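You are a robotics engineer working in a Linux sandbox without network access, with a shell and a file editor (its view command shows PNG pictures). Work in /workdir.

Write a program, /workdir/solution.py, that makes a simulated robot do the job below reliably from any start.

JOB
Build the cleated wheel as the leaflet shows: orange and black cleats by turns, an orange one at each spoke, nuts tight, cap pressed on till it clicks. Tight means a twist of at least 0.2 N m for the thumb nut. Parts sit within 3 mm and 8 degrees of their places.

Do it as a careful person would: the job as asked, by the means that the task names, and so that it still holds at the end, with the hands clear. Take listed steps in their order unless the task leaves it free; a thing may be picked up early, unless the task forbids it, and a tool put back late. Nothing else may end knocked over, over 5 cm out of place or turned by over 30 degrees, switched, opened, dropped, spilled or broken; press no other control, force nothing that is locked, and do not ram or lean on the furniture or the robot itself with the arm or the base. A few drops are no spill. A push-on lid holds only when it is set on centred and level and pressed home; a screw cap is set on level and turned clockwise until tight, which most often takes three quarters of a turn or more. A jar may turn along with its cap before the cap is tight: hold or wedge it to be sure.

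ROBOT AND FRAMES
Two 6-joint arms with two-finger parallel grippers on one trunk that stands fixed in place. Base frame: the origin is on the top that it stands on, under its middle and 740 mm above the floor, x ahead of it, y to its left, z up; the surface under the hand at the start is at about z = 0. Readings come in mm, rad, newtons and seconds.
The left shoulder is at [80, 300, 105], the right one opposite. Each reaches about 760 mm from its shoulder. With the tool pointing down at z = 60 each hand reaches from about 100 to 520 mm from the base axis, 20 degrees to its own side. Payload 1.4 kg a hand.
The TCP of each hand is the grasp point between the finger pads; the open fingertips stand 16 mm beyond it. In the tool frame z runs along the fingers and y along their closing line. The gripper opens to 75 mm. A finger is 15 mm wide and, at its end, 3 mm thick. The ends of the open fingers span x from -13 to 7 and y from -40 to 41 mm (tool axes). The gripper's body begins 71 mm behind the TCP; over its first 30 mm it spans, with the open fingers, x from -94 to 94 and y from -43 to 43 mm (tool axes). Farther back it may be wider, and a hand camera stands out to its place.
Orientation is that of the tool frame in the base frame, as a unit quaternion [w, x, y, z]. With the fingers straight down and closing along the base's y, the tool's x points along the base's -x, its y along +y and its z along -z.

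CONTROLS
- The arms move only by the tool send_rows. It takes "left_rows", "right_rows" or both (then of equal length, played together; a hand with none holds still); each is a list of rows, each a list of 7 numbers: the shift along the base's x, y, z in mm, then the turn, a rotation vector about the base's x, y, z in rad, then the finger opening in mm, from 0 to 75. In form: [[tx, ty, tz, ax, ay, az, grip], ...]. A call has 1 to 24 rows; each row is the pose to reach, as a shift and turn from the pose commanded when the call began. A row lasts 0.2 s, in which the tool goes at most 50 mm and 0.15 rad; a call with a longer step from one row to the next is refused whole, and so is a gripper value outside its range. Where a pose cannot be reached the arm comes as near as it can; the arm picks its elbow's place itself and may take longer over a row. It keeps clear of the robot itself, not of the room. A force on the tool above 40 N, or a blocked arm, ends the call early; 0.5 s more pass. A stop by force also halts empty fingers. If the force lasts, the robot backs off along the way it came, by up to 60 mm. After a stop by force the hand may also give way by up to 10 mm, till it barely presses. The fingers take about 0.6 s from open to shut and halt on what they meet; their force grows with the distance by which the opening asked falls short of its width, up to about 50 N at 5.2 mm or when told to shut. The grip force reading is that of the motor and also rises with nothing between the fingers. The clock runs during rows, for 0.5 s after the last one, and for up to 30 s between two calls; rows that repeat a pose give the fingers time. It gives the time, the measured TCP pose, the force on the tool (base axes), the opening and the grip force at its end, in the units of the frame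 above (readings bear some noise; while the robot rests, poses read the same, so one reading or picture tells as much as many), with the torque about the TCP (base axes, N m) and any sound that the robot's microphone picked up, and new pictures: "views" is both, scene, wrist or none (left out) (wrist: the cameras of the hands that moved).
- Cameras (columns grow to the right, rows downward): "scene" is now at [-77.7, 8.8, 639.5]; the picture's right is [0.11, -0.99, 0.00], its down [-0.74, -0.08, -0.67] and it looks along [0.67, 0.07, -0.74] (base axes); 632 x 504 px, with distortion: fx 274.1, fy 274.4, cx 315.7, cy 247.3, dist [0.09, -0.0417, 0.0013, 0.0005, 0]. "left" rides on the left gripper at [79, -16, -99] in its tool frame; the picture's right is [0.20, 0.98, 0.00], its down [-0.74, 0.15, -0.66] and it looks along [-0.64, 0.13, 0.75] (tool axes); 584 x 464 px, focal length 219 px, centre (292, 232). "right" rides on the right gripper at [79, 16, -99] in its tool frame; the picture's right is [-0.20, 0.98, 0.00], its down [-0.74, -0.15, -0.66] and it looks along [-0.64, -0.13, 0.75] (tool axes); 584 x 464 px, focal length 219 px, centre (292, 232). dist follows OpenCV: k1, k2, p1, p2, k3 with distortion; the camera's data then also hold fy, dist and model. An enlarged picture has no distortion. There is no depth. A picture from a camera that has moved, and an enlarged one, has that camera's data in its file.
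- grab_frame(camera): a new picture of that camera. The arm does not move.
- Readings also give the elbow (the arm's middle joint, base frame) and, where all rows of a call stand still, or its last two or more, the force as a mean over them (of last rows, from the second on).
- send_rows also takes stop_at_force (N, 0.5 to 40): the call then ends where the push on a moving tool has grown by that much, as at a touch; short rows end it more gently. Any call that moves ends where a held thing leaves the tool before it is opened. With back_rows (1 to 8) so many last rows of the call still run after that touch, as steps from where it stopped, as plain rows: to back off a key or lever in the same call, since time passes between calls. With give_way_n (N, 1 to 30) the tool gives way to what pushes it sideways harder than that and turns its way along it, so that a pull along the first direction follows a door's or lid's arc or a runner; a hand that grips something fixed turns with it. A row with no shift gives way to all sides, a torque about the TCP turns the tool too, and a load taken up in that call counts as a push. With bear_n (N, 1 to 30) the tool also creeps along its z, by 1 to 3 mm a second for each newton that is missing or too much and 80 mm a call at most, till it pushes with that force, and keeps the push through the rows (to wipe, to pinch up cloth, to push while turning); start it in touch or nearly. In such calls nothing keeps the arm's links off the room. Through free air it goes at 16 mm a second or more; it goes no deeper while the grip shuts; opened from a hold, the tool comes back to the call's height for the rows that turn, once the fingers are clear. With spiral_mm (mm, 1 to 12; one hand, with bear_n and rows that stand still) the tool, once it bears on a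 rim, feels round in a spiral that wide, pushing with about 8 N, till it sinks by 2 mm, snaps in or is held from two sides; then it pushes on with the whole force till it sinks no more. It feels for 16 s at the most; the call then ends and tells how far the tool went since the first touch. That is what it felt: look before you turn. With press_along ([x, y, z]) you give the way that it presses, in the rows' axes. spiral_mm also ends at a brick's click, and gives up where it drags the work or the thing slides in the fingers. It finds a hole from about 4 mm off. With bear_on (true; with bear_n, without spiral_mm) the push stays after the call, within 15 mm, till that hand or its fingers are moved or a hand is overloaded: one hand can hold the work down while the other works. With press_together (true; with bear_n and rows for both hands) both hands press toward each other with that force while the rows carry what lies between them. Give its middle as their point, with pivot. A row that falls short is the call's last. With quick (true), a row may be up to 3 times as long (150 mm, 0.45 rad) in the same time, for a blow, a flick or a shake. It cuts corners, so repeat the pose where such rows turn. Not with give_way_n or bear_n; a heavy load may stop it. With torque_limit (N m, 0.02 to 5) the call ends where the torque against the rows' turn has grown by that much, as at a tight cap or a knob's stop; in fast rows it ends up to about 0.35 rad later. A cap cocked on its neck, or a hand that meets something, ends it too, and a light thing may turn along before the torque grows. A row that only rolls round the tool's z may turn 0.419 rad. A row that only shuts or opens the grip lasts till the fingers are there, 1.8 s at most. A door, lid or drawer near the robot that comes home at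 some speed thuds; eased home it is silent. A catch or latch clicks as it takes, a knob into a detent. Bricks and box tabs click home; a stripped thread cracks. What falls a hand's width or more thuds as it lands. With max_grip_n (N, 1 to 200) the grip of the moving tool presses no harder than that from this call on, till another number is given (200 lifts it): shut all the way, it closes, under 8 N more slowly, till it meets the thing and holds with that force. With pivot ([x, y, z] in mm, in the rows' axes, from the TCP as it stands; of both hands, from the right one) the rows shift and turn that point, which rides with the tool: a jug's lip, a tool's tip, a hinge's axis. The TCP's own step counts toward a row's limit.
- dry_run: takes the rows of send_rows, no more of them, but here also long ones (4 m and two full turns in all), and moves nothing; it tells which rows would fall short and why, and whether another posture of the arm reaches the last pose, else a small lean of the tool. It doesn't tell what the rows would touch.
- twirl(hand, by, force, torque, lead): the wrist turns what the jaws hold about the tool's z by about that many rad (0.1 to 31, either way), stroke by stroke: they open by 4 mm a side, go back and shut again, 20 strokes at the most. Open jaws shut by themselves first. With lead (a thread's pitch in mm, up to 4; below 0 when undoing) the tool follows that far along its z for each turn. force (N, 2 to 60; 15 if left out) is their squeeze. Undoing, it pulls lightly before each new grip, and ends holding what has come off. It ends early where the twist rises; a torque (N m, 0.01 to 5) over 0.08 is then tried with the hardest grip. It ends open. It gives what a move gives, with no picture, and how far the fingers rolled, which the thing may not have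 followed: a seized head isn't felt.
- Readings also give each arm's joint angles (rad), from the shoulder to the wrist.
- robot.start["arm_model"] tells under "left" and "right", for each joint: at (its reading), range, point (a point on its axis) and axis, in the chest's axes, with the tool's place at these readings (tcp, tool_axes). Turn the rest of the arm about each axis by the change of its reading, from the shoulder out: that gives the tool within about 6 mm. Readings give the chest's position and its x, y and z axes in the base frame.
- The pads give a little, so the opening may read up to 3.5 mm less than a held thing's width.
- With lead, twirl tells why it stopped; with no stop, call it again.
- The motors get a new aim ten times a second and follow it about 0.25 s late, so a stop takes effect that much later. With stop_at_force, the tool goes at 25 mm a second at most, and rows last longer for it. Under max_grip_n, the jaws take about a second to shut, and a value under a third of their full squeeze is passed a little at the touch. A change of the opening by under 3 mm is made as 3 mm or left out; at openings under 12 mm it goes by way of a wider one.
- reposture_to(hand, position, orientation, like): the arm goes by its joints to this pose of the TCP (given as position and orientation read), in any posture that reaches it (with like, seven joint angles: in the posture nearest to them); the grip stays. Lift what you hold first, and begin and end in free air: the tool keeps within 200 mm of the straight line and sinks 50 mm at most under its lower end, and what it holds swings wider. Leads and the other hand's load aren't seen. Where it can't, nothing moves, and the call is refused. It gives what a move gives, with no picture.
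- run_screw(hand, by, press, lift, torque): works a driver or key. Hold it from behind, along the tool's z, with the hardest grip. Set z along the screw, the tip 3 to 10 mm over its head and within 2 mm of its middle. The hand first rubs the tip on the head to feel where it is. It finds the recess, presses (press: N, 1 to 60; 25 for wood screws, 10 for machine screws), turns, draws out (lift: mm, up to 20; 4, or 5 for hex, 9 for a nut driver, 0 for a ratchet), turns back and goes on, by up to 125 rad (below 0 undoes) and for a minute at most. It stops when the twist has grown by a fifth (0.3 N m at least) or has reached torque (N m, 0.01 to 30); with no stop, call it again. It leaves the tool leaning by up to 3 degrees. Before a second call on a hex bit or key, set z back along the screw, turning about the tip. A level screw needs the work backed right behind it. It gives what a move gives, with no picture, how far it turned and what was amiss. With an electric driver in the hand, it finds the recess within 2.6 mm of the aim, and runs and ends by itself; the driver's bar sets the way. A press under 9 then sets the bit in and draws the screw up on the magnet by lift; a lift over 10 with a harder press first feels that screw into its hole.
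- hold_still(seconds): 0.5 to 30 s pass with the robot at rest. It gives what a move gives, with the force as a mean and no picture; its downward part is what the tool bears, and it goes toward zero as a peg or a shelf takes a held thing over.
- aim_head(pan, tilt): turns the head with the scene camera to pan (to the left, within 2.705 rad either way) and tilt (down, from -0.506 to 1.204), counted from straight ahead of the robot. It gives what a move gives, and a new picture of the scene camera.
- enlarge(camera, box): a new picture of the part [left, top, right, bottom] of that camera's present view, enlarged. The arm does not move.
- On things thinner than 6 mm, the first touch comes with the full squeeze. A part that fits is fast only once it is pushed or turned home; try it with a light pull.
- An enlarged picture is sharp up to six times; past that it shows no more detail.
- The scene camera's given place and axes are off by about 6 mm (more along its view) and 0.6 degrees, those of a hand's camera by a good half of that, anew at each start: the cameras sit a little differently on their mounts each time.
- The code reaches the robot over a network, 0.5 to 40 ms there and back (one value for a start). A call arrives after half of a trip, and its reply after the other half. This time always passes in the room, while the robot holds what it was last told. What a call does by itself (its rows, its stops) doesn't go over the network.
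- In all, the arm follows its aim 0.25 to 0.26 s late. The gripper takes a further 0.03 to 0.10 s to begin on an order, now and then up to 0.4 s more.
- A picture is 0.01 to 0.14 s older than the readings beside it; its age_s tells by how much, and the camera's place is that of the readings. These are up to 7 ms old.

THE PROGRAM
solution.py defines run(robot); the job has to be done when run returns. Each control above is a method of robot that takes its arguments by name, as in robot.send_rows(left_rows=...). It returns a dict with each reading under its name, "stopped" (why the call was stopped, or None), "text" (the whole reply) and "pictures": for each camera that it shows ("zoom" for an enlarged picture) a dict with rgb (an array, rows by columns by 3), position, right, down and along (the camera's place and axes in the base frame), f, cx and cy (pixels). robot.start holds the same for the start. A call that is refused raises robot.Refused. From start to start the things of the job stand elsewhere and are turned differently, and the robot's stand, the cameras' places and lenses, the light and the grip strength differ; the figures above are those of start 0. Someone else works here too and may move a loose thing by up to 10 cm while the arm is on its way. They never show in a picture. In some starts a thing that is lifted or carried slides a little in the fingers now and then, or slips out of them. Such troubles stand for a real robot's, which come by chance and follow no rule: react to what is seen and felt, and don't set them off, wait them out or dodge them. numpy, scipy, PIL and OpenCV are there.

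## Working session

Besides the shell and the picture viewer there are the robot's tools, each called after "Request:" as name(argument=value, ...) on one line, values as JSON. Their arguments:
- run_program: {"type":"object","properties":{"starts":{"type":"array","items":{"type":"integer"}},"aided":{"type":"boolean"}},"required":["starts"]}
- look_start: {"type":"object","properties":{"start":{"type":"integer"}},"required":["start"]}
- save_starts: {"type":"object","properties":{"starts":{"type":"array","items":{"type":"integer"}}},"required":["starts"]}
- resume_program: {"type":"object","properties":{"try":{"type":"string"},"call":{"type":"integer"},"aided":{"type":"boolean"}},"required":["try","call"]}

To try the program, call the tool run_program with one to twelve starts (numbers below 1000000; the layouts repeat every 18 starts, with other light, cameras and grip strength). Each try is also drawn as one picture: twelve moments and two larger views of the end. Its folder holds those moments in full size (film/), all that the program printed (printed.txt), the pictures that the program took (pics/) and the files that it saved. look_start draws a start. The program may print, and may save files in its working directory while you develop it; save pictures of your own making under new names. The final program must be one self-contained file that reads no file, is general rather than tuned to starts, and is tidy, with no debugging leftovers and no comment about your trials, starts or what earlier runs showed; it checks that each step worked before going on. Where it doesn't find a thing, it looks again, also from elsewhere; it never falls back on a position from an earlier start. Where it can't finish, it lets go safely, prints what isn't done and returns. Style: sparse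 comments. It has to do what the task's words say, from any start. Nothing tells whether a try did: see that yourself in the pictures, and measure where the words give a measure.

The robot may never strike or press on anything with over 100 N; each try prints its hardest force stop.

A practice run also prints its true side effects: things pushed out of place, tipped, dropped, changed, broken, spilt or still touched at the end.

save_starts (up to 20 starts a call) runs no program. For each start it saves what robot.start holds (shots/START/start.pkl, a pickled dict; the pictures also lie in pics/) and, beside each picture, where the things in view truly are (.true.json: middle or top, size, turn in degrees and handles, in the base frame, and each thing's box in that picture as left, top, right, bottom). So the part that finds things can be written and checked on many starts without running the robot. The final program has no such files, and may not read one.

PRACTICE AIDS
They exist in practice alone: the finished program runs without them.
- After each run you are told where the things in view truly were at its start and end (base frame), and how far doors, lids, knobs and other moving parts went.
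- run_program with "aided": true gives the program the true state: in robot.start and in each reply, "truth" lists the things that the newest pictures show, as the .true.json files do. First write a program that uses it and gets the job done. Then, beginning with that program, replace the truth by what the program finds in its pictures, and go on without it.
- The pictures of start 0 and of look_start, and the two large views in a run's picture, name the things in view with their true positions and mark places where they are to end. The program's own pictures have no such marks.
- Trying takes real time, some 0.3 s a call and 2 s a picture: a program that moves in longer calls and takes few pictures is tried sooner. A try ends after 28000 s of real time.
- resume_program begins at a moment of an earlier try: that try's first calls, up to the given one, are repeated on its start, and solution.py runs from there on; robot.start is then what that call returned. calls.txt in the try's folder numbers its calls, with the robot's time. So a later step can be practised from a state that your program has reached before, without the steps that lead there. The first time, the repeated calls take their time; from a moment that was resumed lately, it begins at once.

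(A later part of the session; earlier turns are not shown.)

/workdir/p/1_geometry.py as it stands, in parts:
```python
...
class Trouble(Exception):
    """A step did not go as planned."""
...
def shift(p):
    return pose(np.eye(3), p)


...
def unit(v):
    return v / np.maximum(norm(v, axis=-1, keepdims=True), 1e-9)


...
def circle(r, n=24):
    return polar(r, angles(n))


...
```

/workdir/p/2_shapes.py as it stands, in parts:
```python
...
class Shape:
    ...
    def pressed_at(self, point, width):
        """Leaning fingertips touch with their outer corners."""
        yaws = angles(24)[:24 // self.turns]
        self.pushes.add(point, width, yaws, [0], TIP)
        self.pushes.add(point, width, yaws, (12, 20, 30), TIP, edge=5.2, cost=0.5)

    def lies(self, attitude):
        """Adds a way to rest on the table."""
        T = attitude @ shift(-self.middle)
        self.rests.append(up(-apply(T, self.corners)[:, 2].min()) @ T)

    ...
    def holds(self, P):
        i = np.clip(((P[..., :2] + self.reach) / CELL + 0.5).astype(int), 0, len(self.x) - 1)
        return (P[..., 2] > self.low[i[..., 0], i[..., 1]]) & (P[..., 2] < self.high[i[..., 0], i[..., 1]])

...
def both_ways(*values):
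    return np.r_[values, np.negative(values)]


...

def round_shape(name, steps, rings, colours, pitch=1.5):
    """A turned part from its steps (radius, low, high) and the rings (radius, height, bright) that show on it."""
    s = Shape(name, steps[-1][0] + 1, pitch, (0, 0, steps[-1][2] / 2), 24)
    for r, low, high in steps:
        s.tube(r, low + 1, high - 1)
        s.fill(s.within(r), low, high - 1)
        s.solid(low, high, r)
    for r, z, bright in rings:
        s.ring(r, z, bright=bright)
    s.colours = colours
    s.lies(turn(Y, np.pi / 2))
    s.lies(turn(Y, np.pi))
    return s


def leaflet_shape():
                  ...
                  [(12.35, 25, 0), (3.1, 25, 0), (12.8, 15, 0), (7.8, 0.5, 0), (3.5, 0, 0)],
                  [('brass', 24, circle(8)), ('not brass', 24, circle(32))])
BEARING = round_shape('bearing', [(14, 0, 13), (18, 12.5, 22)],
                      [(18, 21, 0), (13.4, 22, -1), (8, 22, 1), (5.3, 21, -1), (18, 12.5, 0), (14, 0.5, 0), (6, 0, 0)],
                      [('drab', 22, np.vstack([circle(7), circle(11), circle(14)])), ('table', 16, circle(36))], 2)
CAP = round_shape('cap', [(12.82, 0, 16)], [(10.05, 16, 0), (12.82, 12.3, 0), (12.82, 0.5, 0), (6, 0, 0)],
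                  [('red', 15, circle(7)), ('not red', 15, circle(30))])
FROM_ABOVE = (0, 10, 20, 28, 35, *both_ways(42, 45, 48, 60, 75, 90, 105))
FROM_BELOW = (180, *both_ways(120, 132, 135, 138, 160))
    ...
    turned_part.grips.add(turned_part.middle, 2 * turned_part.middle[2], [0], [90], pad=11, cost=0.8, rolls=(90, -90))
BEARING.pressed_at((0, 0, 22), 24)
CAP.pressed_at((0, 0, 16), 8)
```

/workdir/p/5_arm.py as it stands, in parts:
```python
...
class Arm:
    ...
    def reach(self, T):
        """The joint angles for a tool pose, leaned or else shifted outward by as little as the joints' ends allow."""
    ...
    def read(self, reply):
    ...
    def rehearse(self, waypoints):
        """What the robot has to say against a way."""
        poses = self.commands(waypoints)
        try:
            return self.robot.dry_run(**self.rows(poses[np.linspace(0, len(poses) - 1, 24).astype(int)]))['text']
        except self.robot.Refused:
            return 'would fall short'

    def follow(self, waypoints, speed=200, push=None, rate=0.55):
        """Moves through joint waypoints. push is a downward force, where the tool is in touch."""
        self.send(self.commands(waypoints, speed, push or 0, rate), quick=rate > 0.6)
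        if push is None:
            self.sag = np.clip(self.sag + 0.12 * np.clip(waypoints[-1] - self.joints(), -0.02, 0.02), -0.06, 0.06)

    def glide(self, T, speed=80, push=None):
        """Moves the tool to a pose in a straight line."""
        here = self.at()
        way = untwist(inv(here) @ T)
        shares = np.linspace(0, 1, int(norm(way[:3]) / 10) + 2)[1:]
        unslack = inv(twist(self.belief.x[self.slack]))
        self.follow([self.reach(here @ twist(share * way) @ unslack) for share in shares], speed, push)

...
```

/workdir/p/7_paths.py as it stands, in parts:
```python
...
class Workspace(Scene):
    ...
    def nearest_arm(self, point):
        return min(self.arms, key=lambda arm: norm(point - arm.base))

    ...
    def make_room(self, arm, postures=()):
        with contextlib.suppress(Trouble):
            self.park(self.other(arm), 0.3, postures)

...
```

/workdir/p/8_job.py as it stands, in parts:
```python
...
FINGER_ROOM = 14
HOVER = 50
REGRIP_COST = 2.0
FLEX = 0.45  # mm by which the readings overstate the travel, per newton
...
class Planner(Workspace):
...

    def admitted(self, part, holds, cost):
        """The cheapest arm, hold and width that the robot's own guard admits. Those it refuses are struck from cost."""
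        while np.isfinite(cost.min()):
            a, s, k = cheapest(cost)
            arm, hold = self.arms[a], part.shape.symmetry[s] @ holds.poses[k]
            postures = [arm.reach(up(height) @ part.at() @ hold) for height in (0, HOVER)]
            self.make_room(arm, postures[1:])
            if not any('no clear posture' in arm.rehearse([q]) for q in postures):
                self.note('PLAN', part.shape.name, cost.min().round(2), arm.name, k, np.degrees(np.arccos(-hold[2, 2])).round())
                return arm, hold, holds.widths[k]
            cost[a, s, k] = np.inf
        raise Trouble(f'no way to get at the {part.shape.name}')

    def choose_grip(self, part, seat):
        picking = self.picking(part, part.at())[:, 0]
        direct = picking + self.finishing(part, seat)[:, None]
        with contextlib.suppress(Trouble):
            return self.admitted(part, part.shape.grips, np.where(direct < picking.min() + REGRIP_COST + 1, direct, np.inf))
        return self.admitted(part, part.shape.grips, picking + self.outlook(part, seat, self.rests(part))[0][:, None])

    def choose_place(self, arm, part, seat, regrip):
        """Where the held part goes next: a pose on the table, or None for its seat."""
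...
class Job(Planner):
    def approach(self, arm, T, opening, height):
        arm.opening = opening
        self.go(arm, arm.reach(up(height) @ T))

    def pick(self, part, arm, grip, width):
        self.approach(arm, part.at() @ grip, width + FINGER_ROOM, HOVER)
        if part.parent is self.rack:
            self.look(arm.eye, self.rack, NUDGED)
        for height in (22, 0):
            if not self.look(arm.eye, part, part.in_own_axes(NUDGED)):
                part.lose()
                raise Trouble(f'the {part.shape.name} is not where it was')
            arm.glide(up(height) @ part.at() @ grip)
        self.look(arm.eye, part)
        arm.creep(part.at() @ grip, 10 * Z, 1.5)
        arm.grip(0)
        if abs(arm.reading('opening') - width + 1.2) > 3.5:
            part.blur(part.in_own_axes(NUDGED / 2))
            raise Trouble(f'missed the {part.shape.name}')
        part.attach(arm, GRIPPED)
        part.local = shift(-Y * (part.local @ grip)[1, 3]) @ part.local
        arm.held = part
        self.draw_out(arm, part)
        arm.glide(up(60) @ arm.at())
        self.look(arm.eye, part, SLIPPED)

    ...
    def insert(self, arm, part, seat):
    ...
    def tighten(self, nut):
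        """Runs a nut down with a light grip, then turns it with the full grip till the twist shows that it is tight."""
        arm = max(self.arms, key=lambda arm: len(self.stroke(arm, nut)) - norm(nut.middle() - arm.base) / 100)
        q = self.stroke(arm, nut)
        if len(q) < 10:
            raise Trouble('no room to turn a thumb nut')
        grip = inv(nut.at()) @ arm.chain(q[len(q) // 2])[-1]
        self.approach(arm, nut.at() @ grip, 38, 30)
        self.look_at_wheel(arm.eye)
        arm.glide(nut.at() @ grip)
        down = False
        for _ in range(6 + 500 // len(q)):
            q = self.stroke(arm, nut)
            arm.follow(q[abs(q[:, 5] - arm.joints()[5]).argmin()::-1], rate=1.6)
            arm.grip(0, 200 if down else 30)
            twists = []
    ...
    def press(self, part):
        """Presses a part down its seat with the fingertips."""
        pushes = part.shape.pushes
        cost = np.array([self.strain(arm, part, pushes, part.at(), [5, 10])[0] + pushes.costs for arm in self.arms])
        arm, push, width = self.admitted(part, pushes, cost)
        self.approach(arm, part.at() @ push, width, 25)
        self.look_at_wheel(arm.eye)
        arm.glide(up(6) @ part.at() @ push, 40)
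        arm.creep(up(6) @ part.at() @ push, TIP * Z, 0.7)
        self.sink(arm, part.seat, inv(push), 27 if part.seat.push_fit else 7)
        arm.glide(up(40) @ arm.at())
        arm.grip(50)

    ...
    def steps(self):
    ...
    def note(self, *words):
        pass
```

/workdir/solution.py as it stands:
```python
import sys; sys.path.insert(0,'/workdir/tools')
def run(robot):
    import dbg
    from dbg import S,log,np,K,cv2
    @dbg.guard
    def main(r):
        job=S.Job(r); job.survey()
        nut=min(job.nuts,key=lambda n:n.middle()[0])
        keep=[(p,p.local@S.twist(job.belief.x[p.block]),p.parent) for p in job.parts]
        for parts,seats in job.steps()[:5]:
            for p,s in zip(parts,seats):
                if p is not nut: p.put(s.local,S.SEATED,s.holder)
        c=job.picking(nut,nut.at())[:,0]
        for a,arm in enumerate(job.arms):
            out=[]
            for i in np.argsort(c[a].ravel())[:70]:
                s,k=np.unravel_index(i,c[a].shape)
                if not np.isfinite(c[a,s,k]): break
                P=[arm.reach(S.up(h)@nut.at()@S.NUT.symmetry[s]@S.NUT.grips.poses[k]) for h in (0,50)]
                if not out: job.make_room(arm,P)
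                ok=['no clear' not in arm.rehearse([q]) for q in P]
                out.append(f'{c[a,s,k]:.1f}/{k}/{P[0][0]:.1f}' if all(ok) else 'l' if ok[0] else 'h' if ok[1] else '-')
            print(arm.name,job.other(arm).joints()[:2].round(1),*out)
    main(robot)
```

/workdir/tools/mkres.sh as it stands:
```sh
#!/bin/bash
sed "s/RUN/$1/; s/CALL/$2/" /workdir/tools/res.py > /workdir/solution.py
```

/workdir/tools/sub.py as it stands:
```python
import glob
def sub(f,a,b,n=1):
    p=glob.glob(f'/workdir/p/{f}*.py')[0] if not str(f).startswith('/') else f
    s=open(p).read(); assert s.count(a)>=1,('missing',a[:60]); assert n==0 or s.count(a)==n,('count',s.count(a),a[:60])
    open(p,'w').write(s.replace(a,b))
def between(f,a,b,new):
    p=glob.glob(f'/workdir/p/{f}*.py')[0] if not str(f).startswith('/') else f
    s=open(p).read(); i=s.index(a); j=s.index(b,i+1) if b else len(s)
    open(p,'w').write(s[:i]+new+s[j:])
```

Request:
run_program(starts=[17,35,53])

```text
start 17: the program ran to its end; ended at 113 s after 173 calls; force stops 0; side effects: none; picture: runs/050_start17/film.png
truly, at the start (base frame, mm): wheel drum middle [203.0, 227.0, 23.0], turned -98.0 degrees; tall cleat middle [318.0, -182.0, 27.0], turned -98.0 degrees; low cleat middle [303.0, -281.0, 27.0], turned -98.0 degrees; tall cleat middle [310.0, -232.0, 27.0], turned -98.0 degrees; low cleat middle [296.0, -331.0, 27.0], turned -98.0 degrees; tall cleat middle [367.0, -190.0, 27.0], turned -98.0 degrees; low cleat middle [353.0, -289.0, 27.0], turned -98.0 degrees; tall cleat middle [360.0, -239.0, 27.0], turned -98.0 degrees; low cleat middle [345.0, -338.0, 27.0], turned -98.0 degrees; tall cleat middle [417.0, -197.0, 27.0], turned -98.0 degrees; low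 cleat middle [402.0, -296.0, 27.0], turned -98.0 degrees; tall cleat middle [409.0, -247.0, 27.0], turned -98.0 degrees; low cleat middle [395.0, -345.0, 27.0], turned -98.0 degrees; clamp plate middle [215.0, 481.0, 8.0], turned -138.0 degrees; flanged bearing middle [369.0, 386.0, 11.0], turned -128.0 degrees; thumb nut middle [154.0, -303.0, 13.0], turned -91.0 degrees
truly, at the end (base frame, mm): wheel drum middle [203.0, 227.0, 23.0], turned -98.0 degrees; tall cleat middle [318.0, -182.0, 27.0], turned -98.0 degrees; low cleat middle [303.0, -281.0, 27.0], turned -98.0 degrees; tall cleat middle [310.0, -232.0, 27.0], turned -98.0 degrees; low cleat middle [296.0, -331.0, 27.0], turned -98.0 degrees; tall cleat middle [367.0, -190.0, 27.0], turned -98.0 degrees; low cleat middle [353.0, -289.0, 27.0], turned -98.0 degrees; tall cleat middle [360.0, -239.0, 27.0], turned -98.0 degrees; low cleat middle [345.0, -338.0, 27.0], turned -98.0 degrees; tall cleat middle [417.0, -197.0, 27.0], turned -98.0 degrees; low cleat middle [402.0, -296.0, 27.0], turned -98.0 degrees; tall cleat middle [409.0, -247.0, 27.0], turned -98.0 degrees; low cleat middle [395.0, -345.0, 27.0], turned -98.0 degrees; clamp plate middle [215.0, 481.0, 8.0], turned -138.0 degrees; flanged bearing middle [369.0, 386.0, 11.0], turned -128.0 degrees; thumb nut middle [154.0, -303.0, 13.0], turned -91.0 degrees
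left [-0.9 -0.3] - - - - - - - - - - -
right [-0.3 -0.4] - - - - - - - - - - - - - - - l - l - - l - - - - - - - - - - - - - - - - -

start 35: the program ran to its end; ended at 108 s after 173 calls; force stops 0; side effects: none; picture: runs/050_start35/film.png
truly, at the start (base frame, mm): wheel drum middle [203.0, 227.0, 23.0], turned -98.0 degrees; tall cleat middle [318.0, -182.0, 27.0], turned -98.0 degrees; low cleat middle [303.0, -281.0, 27.0], turned -98.0 degrees; tall cleat middle [310.0, -232.0, 27.0], turned -98.0 degrees; low cleat middle [296.0, -331.0, 27.0], turned -98.0 degrees; tall cleat middle [367.0, -190.0, 27.0], turned -98.0 degrees; low cleat middle [353.0, -289.0, 27.0], turned -98.0 degrees; tall cleat middle [360.0, -239.0, 27.0], turned -98.0 degrees; low cleat middle [345.0, -338.0, 27.0], turned -98.0 degrees; tall cleat middle [417.0, -197.0, 27.0], turned -98.0 degrees; low cleat middle [402.0, -296.0, 27.0], turned -98.0 degrees; tall cleat middle [409.0, -247.0, 27.0], turned -98.0 degrees; low cleat middle [395.0, -345.0, 27.0], turned -98.0 degrees; clamp plate middle [215.0, 481.0, 8.0], turned -138.0 degrees; flanged bearing middle [369.0, 386.0, 11.0], turned -128.0 degrees; thumb nut middle [154.0, -303.0, 13.0], turned -91.0 degrees
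truly, at the end (base frame, mm): wheel drum middle [203.0, 227.0, 23.0], turned -98.0 degrees; tall cleat middle [318.0, -182.0, 27.0], turned -98.0 degrees; low cleat middle [303.0, -281.0, 27.0], turned -98.0 degrees; tall cleat middle [310.0, -232.0, 27.0], turned -98.0 degrees; low cleat middle [296.0, -331.0, 27.0], turned -98.0 degrees; tall cleat middle [367.0, -190.0, 27.0], turned -98.0 degrees; low cleat middle [353.0, -289.0, 27.0], turned -98.0 degrees; tall cleat middle [360.0, -239.0, 27.0], turned -98.0 degrees; low cleat middle [345.0, -338.0, 27.0], turned -98.0 degrees; tall cleat middle [417.0, -197.0, 27.0], turned -98.0 degrees; low cleat middle [402.0, -296.0, 27.0], turned -98.0 degrees; tall cleat middle [409.0, -247.0, 27.0], turned -98.0 degrees; low cleat middle [395.0, -345.0, 27.0], turned -98.0 degrees; clamp plate middle [215.0, 481.0, 8.0], turned -138.0 degrees; flanged bearing middle [369.0, 386.0, 11.0], turned -128.0 degrees; thumb nut middle [154.0, -303.0, 13.0], turned -91.0 degrees
left [-0.9 -0.3] - - - - - - - - - - -
right [-0.3 -0.4] - - - - - - - - - - - - - - - - - l - l - l - - - - - - - - - - - - - - - -

start 53: the program ran to its end; ended at 113 s after 167 calls; force stops 0; side effects: none; picture: runs/050_start53/film.png
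truly, at the start (base frame, mm): wheel drum middle [203.0, 227.0, 23.0], turned -98.0 degrees; tall cleat middle [318.0, -182.0, 27.0], turned -98.0 degrees; low cleat middle [303.0, -281.0, 27.0], turned -98.0 degrees; tall cleat middle [310.0, -232.0, 27.0], turned -98.0 degrees; low cleat middle [296.0, -331.0, 27.0], turned -98.0 degrees; tall cleat middle [367.0, -190.0, 27.0], turned -98.0 degrees; low cleat middle [353.0, -289.0, 27.0], turned -98.0 degrees; tall cleat middle [360.0, -239.0, 27.0], turned -98.0 degrees; low cleat middle [345.0, -338.0, 27.0], turned -98.0 degrees; tall cleat middle [417.0, -197.0, 27.0], turned -98.0 degrees; low cleat middle [402.0, -296.0, 27.0], turned -98.0 degrees; tall cleat middle [409.0, -247.0, 27.0], turned -98.0 degrees; low cleat middle [395.0, -345.0, 27.0], turned -98.0 degrees; clamp plate middle [215.0, 481.0, 8.0], turned -138.0 degrees; flanged bearing middle [369.0, 386.0, 11.0], turned -128.0 degrees; thumb nut middle [154.0, -303.0, 13.0], turned -91.0 degrees
truly, at the end (base frame, mm): wheel drum middle [203.0, 227.0, 23.0], turned -98.0 degrees; tall cleat middle [318.0, -182.0, 27.0], turned -98.0 degrees; low cleat middle [303.0, -281.0, 27.0], turned -98.0 degrees; tall cleat middle [310.0, -232.0, 27.0], turned -98.0 degrees; low cleat middle [296.0, -331.0, 27.0], turned -98.0 degrees; tall cleat middle [367.0, -190.0, 27.0], turned -98.0 degrees; low cleat middle [353.0, -289.0, 27.0], turned -98.0 degrees; tall cleat middle [360.0, -239.0, 27.0], turned -98.0 degrees; low cleat middle [345.0, -338.0, 27.0], turned -98.0 degrees; tall cleat middle [417.0, -197.0, 27.0], turned -98.0 degrees; low cleat middle [402.0, -296.0, 27.0], turned -98.0 degrees; tall cleat middle [409.0, -247.0, 27.0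], turned -98.0 degrees; low cleat middle [395.0, -345.0, 27.0], turned -98.0 degrees; clamp plate middle [215.0, 481.0, 8.0], turned -138.0 degrees; flanged bearing middle [369.0, 386.0, 11.0], turned -128.0 degrees; thumb nut middle [154.0, -303.0, 13.0], turned -91.0 degrees
left [-0.9 -0.3] - - - - - - -
right [-0.3 -0.3] - - - - - - - - - - - - - - - - - - - l - l - - - - l - - - - - - - - - -
```

```bash
cd /workdir && python3 - <<'E'
import sys; sys.path.insert(0,'tools')
from sub import *
between(2,"FROM_ABOVE =","BEARING.pressed_at(",'''BEARING''')
sub(2,"BEARINGBEARING","BEARING")
sub(2,'''def round_shape(name, steps, rings, colours, pitch=1.5):
    """A turned part from its steps (radius, low, high) and the rings (radius, height, bright) that show on it."""
''','''def round_shape(name, steps, rings, colours, head, foot, pitch=1.5):
    """A turned part from its steps (radius, low, high) and the rings (radius, height, bright) that show on it.

    head and foot are the height and width to grip it at from above and from below.
    """
''')
sub(2,"""    s.colours = colours
    s.lies(""","""    s.colours = colours
    s.grips.add(head[0] * Z, head[1], [0], (0, 10, 20, 28, 35, 42, 45, 48), pad=10.5)
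    s.grips.add(head[0] * Z, head[1], [0, 0.13], (*range(-52, 0, 7), *both_ways(60, 75, 90, 105)), pad=11, cost=0.5)
    s.grips.add(foot[0] * Z, foot[1], [0], (180, *both_ways(120, 132, 135, 138, 160)), pad=11, cost=0.5)
    s.grips.add(s.middle, steps[-1][2], [0], [90], pad=11, cost=0.8, rolls=(90, -90))
    s.lies(""")
sub(2,"('not brass', 24, circle(32))])","('not brass', 24, circle(32))], (20, 26), (6, 16))")
sub(2,"('table', 16, circle(36))], 2)","('table', 16, circle(36))],\n                      (18, 36), (4, 28), 2)")
sub(2,"('not red', 15, circle(30))])","('not red', 15, circle(30))], (9.5, 26), (5, 26))")
between(8,"    def admitted(","    def choose_grip(",'''    def admitted(self, part, holds, cost):
        """The cheapest arm, hold and width that the robot's own guard admits, and the offset to come in from."""
        for a, s, k in sorted(np.argwhere(np.isfinite(cost)), key=lambda i: cost[tuple(i)])[:300]:
            arm, hold = self.arms[a], part.shape.symmetry[s] @ holds.poses[k]
            T = part.at() @ hold
            self.make_room(arm, [arm.reach(T)])
            if arm.may_take(T) and arm.may_take(up(CLEAR) @ T):
                for hover in 50 * Z + np.outer((0, 20, 40), unit((T[:3, 3] - self.nearest_arm(T[:3, 3]).base) * (1, 1, 0))):
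                    if arm.may_take(shift(hover) @ T):
                        self.note('PLAN', part.shape.name, cost[a, s, k].round(2), arm.name, k, np.degrees(np.arccos(-hold[2, 2])).round(), hover.round())
                        return arm, hold, holds.widths[k], hover
        raise Trouble(f'no way to get at the {part.shape.name}')

''')
sub(8,"HOVER = 50\n","CLEAR = 20  # height over a grip at which the fingertips are clear of the part\n")
sub(5,"    def follow(self",'''    def may_take(self, T):
        return 'no clear posture' not in self.rehearse([self.reach(T)])

    def follow(self''')
sub(8,"""    def approach(self, arm, T, opening, height):
        arm.opening = opening
        self.go(arm, arm.reach(up(height) @ T))
""","""    def approach(self, arm, T, opening):
        arm.opening = opening
        self.go(arm, arm.reach(T))
""")
sub(8,"def pick(self, part, arm, grip, width):","def pick(self, part, arm, grip, width, hover):")
sub(8,"self.approach(arm, part.at() @ grip, width + FINGER_ROOM, HOVER)","self.approach(arm, shift(hover) @ part.at() @ grip, width + FINGER_ROOM)")
sub(8,"for height in (22, 0):","for height in (CLEAR, 0):")
sub(8,"        arm.glide(up(60) @ arm.at())\n","        arm.glide(shift(1.2 * hover) @ arm.at())\n")
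sub(8,"self.approach(arm, nut.at() @ grip, 38, 30)","self.approach(arm, up(30) @ nut.at() @ grip, 38)")
sub(8,"arm, push, width = self.admitted(part, pushes, cost)\n        self.approach(arm, part.at() @ push, width, 25)","arm, push, width, _ = self.admitted(part, pushes, cost)\n        self.approach(arm, up(25) @ part.at() @ push, width)")
E
sed -i 's/for h in (0,50)/for h in (0,20)/; s/\[:70\]/[:200]/; s/print(arm.name,job.other(arm).joints()\[:2\].round(1),\*out)/print(arm.name,len(out),*[o for o in out if o!="-"])/' solution.py
python3 - <<'E'
s=open('/workdir/solution.py').read()
s=s.replace("    main(robot)","""        for p,T,parent in keep:
            if p in job.cleats or p in job.nuts and p is not nut: p.put(T,S.SEATED,parent)
        seat=job.steps()[4][1][job.nuts.index(nut)]
        job.pick(nut,*job.choose_grip(nut,seat)); T=job.choose_place(nut.parent,nut,seat,False); print(T is None)
    main(robot)""")
open('/workdir/solution.py','w').write(s)
E
```

```text
(no output)
```

Request:
run_program(starts=[17,53])

```text
start 17: the program ran to its end; ended at 148 s after 492 calls; force stops 0; side effects: none; picture: runs/051_start17/film.png
truly, at the start (base frame, mm): wheel drum middle [203.0, 227.0, 23.0], turned -98.0 degrees; tall cleat middle [318.0, -182.0, 27.0], turned -98.0 degrees; low cleat middle [303.0, -281.0, 27.0], turned -98.0 degrees; tall cleat middle [310.0, -232.0, 27.0], turned -98.0 degrees; low cleat middle [296.0, -331.0, 27.0], turned -98.0 degrees; tall cleat middle [367.0, -190.0, 27.0], turned -98.0 degrees; low cleat middle [353.0, -289.0, 27.0], turned -98.0 degrees; tall cleat middle [360.0, -239.0, 27.0], turned -98.0 degrees; low cleat middle [345.0, -338.0, 27.0], turned -98.0 degrees; tall cleat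 middle [417.0, -197.0, 27.0], turned -98.0 degrees; low cleat middle [402.0, -296.0, 27.0], turned -98.0 degrees; tall cleat middle [409.0, -247.0, 27.0], turned -98.0 degrees; low cleat middle [395.0, -345.0, 27.0], turned -98.0 degrees; clamp plate middle [215.0, 481.0, 8.0], turned -138.0 degrees; flanged bearing middle [369.0, 386.0, 11.0], turned -128.0 degrees; thumb nut middle [154.0, -303.0, 13.0], turned -91.0 degrees
truly, at the end (base frame, mm): wheel drum middle [203.0, 227.0, 23.0], turned -98.0 degrees; tall cleat middle [318.0, -182.0, 27.0], turned -98.0 degrees; low cleat middle [303.0, -281.0, 27.0], turned -98.0 degrees; tall cleat middle [310.0, -232.0, 27.0], turned -98.0 degrees; low cleat middle [296.0, -331.0, 27.0], turned -98.0 degrees; tall cleat middle [367.0, -190.0, 27.0], turned -98.0 degrees; low cleat middle [353.0, -289.0, 27.0], turned -98.0 degrees; tall cleat middle [360.0, -239.0, 27.0], turned -98.0 degrees; low cleat middle [345.0, -338.0, 27.0], turned -98.0 degrees; tall cleat middle [417.0, -197.0, 27.0], turned -98.0 degrees; low cleat middle [402.0, -296.0, 27.0], turned -98.0 degrees; tall cleat middle [409.0, -247.0, 27.0], turned -98.0 degrees; low cleat middle [395.0, -345.0, 27.0], turned -98.0 degrees; clamp plate middle [215.0, 481.0, 8.0], turned -138.0 degrees; flanged bearing middle [369.0, 386.0, 11.0], turned -128.0 degrees; thumb nut middle [154.0, -303.0, 13.0], turned -91.0 degrees
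left 11
right 112 l l l l l 3.4/9/-0.8 l 4.0/25/-0.7
~~~^^^^^^^^^^^^^^^^^^^^^^^^^^^^^^^^^^^^^^^^^^^^^^^^^^^^^^^^^^^^^^^^^^^^^^^^^^^^^^^^^^^^^^^^^^
  File "/workdir/p/8_job.py", line 98, in admitted
    raise Trouble(f'no way to get at the {part.shape.name}')
sol.Trouble: no way to get at the thumb nut

start 53: the program ran to its end; ended at 138 s after 487 calls; force stops 0; side effects: none; picture: runs/051_start53/film.png
truly, at the start (base frame, mm): wheel drum middle [203.0, 227.0, 23.0], turned -98.0 degrees; tall cleat middle [318.0, -182.0, 27.0], turned -98.0 degrees; low cleat middle [303.0, -281.0, 27.0], turned -98.0 degrees; tall cleat middle [310.0, -232.0, 27.0], turned -98.0 degrees; low cleat middle [296.0, -331.0, 27.0], turned -98.0 degrees; tall cleat middle [367.0, -190.0, 27.0], turned -98.0 degrees; low cleat middle [353.0, -289.0, 27.0], turned -98.0 degrees; tall cleat middle [360.0, -239.0, 27.0], turned -98.0 degrees; low cleat middle [345.0, -338.0, 27.0], turned -98.0 degrees; tall cleat middle [417.0, -197.0, 27.0], turned -98.0 degrees; low cleat middle [402.0, -296.0, 27.0], turned -98.0 degrees; tall cleat middle [409.0, -247.0, 27.0], turned -98.0 degrees; low cleat middle [395.0, -345.0, 27.0], turned -98.0 degrees; clamp plate middle [215.0, 481.0, 8.0], turned -138.0 degrees; flanged bearing middle [369.0, 386.0, 11.0], turned -128.0 degrees; thumb nut middle [154.0, -303.0, 13.0], turned -91.0 degrees
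truly, at the end (base frame, mm): wheel drum middle [203.0, 227.0, 23.0], turned -98.0 degrees; tall cleat middle [318.0, -182.0, 27.0], turned -98.0 degrees; low cleat middle [303.0, -281.0, 27.0], turned -98.0 degrees; tall cleat middle [310.0, -232.0, 27.0], turned -98.0 degrees; low cleat middle [296.0, -331.0, 27.0], turned -98.0 degrees; tall cleat middle [367.0, -190.0, 27.0], turned -98.0 degrees; low cleat middle [353.0, -289.0, 27.0], turned -98.0 degrees; tall cleat middle [360.0, -239.0, 27.0], turned -98.0 degrees; low cleat middle [345.0, -338.0, 27.0], turned -98.0 degrees; tall cleat middle [417.0, -197.0, 27.0], turned -98.0 degrees; low cleat middle [402.0, -296.0, 27.0], turned -98.0 degrees; tall cleat middle [409.0, -247.0, 27.0], turned -98.0 degrees; low cleat middle [395.0, -345.0, 27.0], turned -98.0 degrees; clamp plate middle [215.0, 481.0, 8.0], turned -138.0 degrees; flanged bearing middle [369.0, 386.0, 11.0], turned -128.0 degrees; thumb nut middle [154.0, -303.0, 13.0], turned -91.0 degrees
left 7
right 111 l l l l 3.3/25/-0.8 3.4/10/-0.7 3.7/9/-0.7 4.6/25/-0.6
~~~^^^^^^^^^^^^^^^^^^^^^^^^^^^^^^^^^^^^^^^^^^^^^^^^^^^^^^^^^^^^^^^^^^^^^^^^^^^^^^^^^^^^^^^^^^
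  File "/workdir/p/8_job.py", line 98, in admitted
    raise Trouble(f'no way to get at the {part.shape.name}')
sol.Trouble: no way to get at the thumb nut
```

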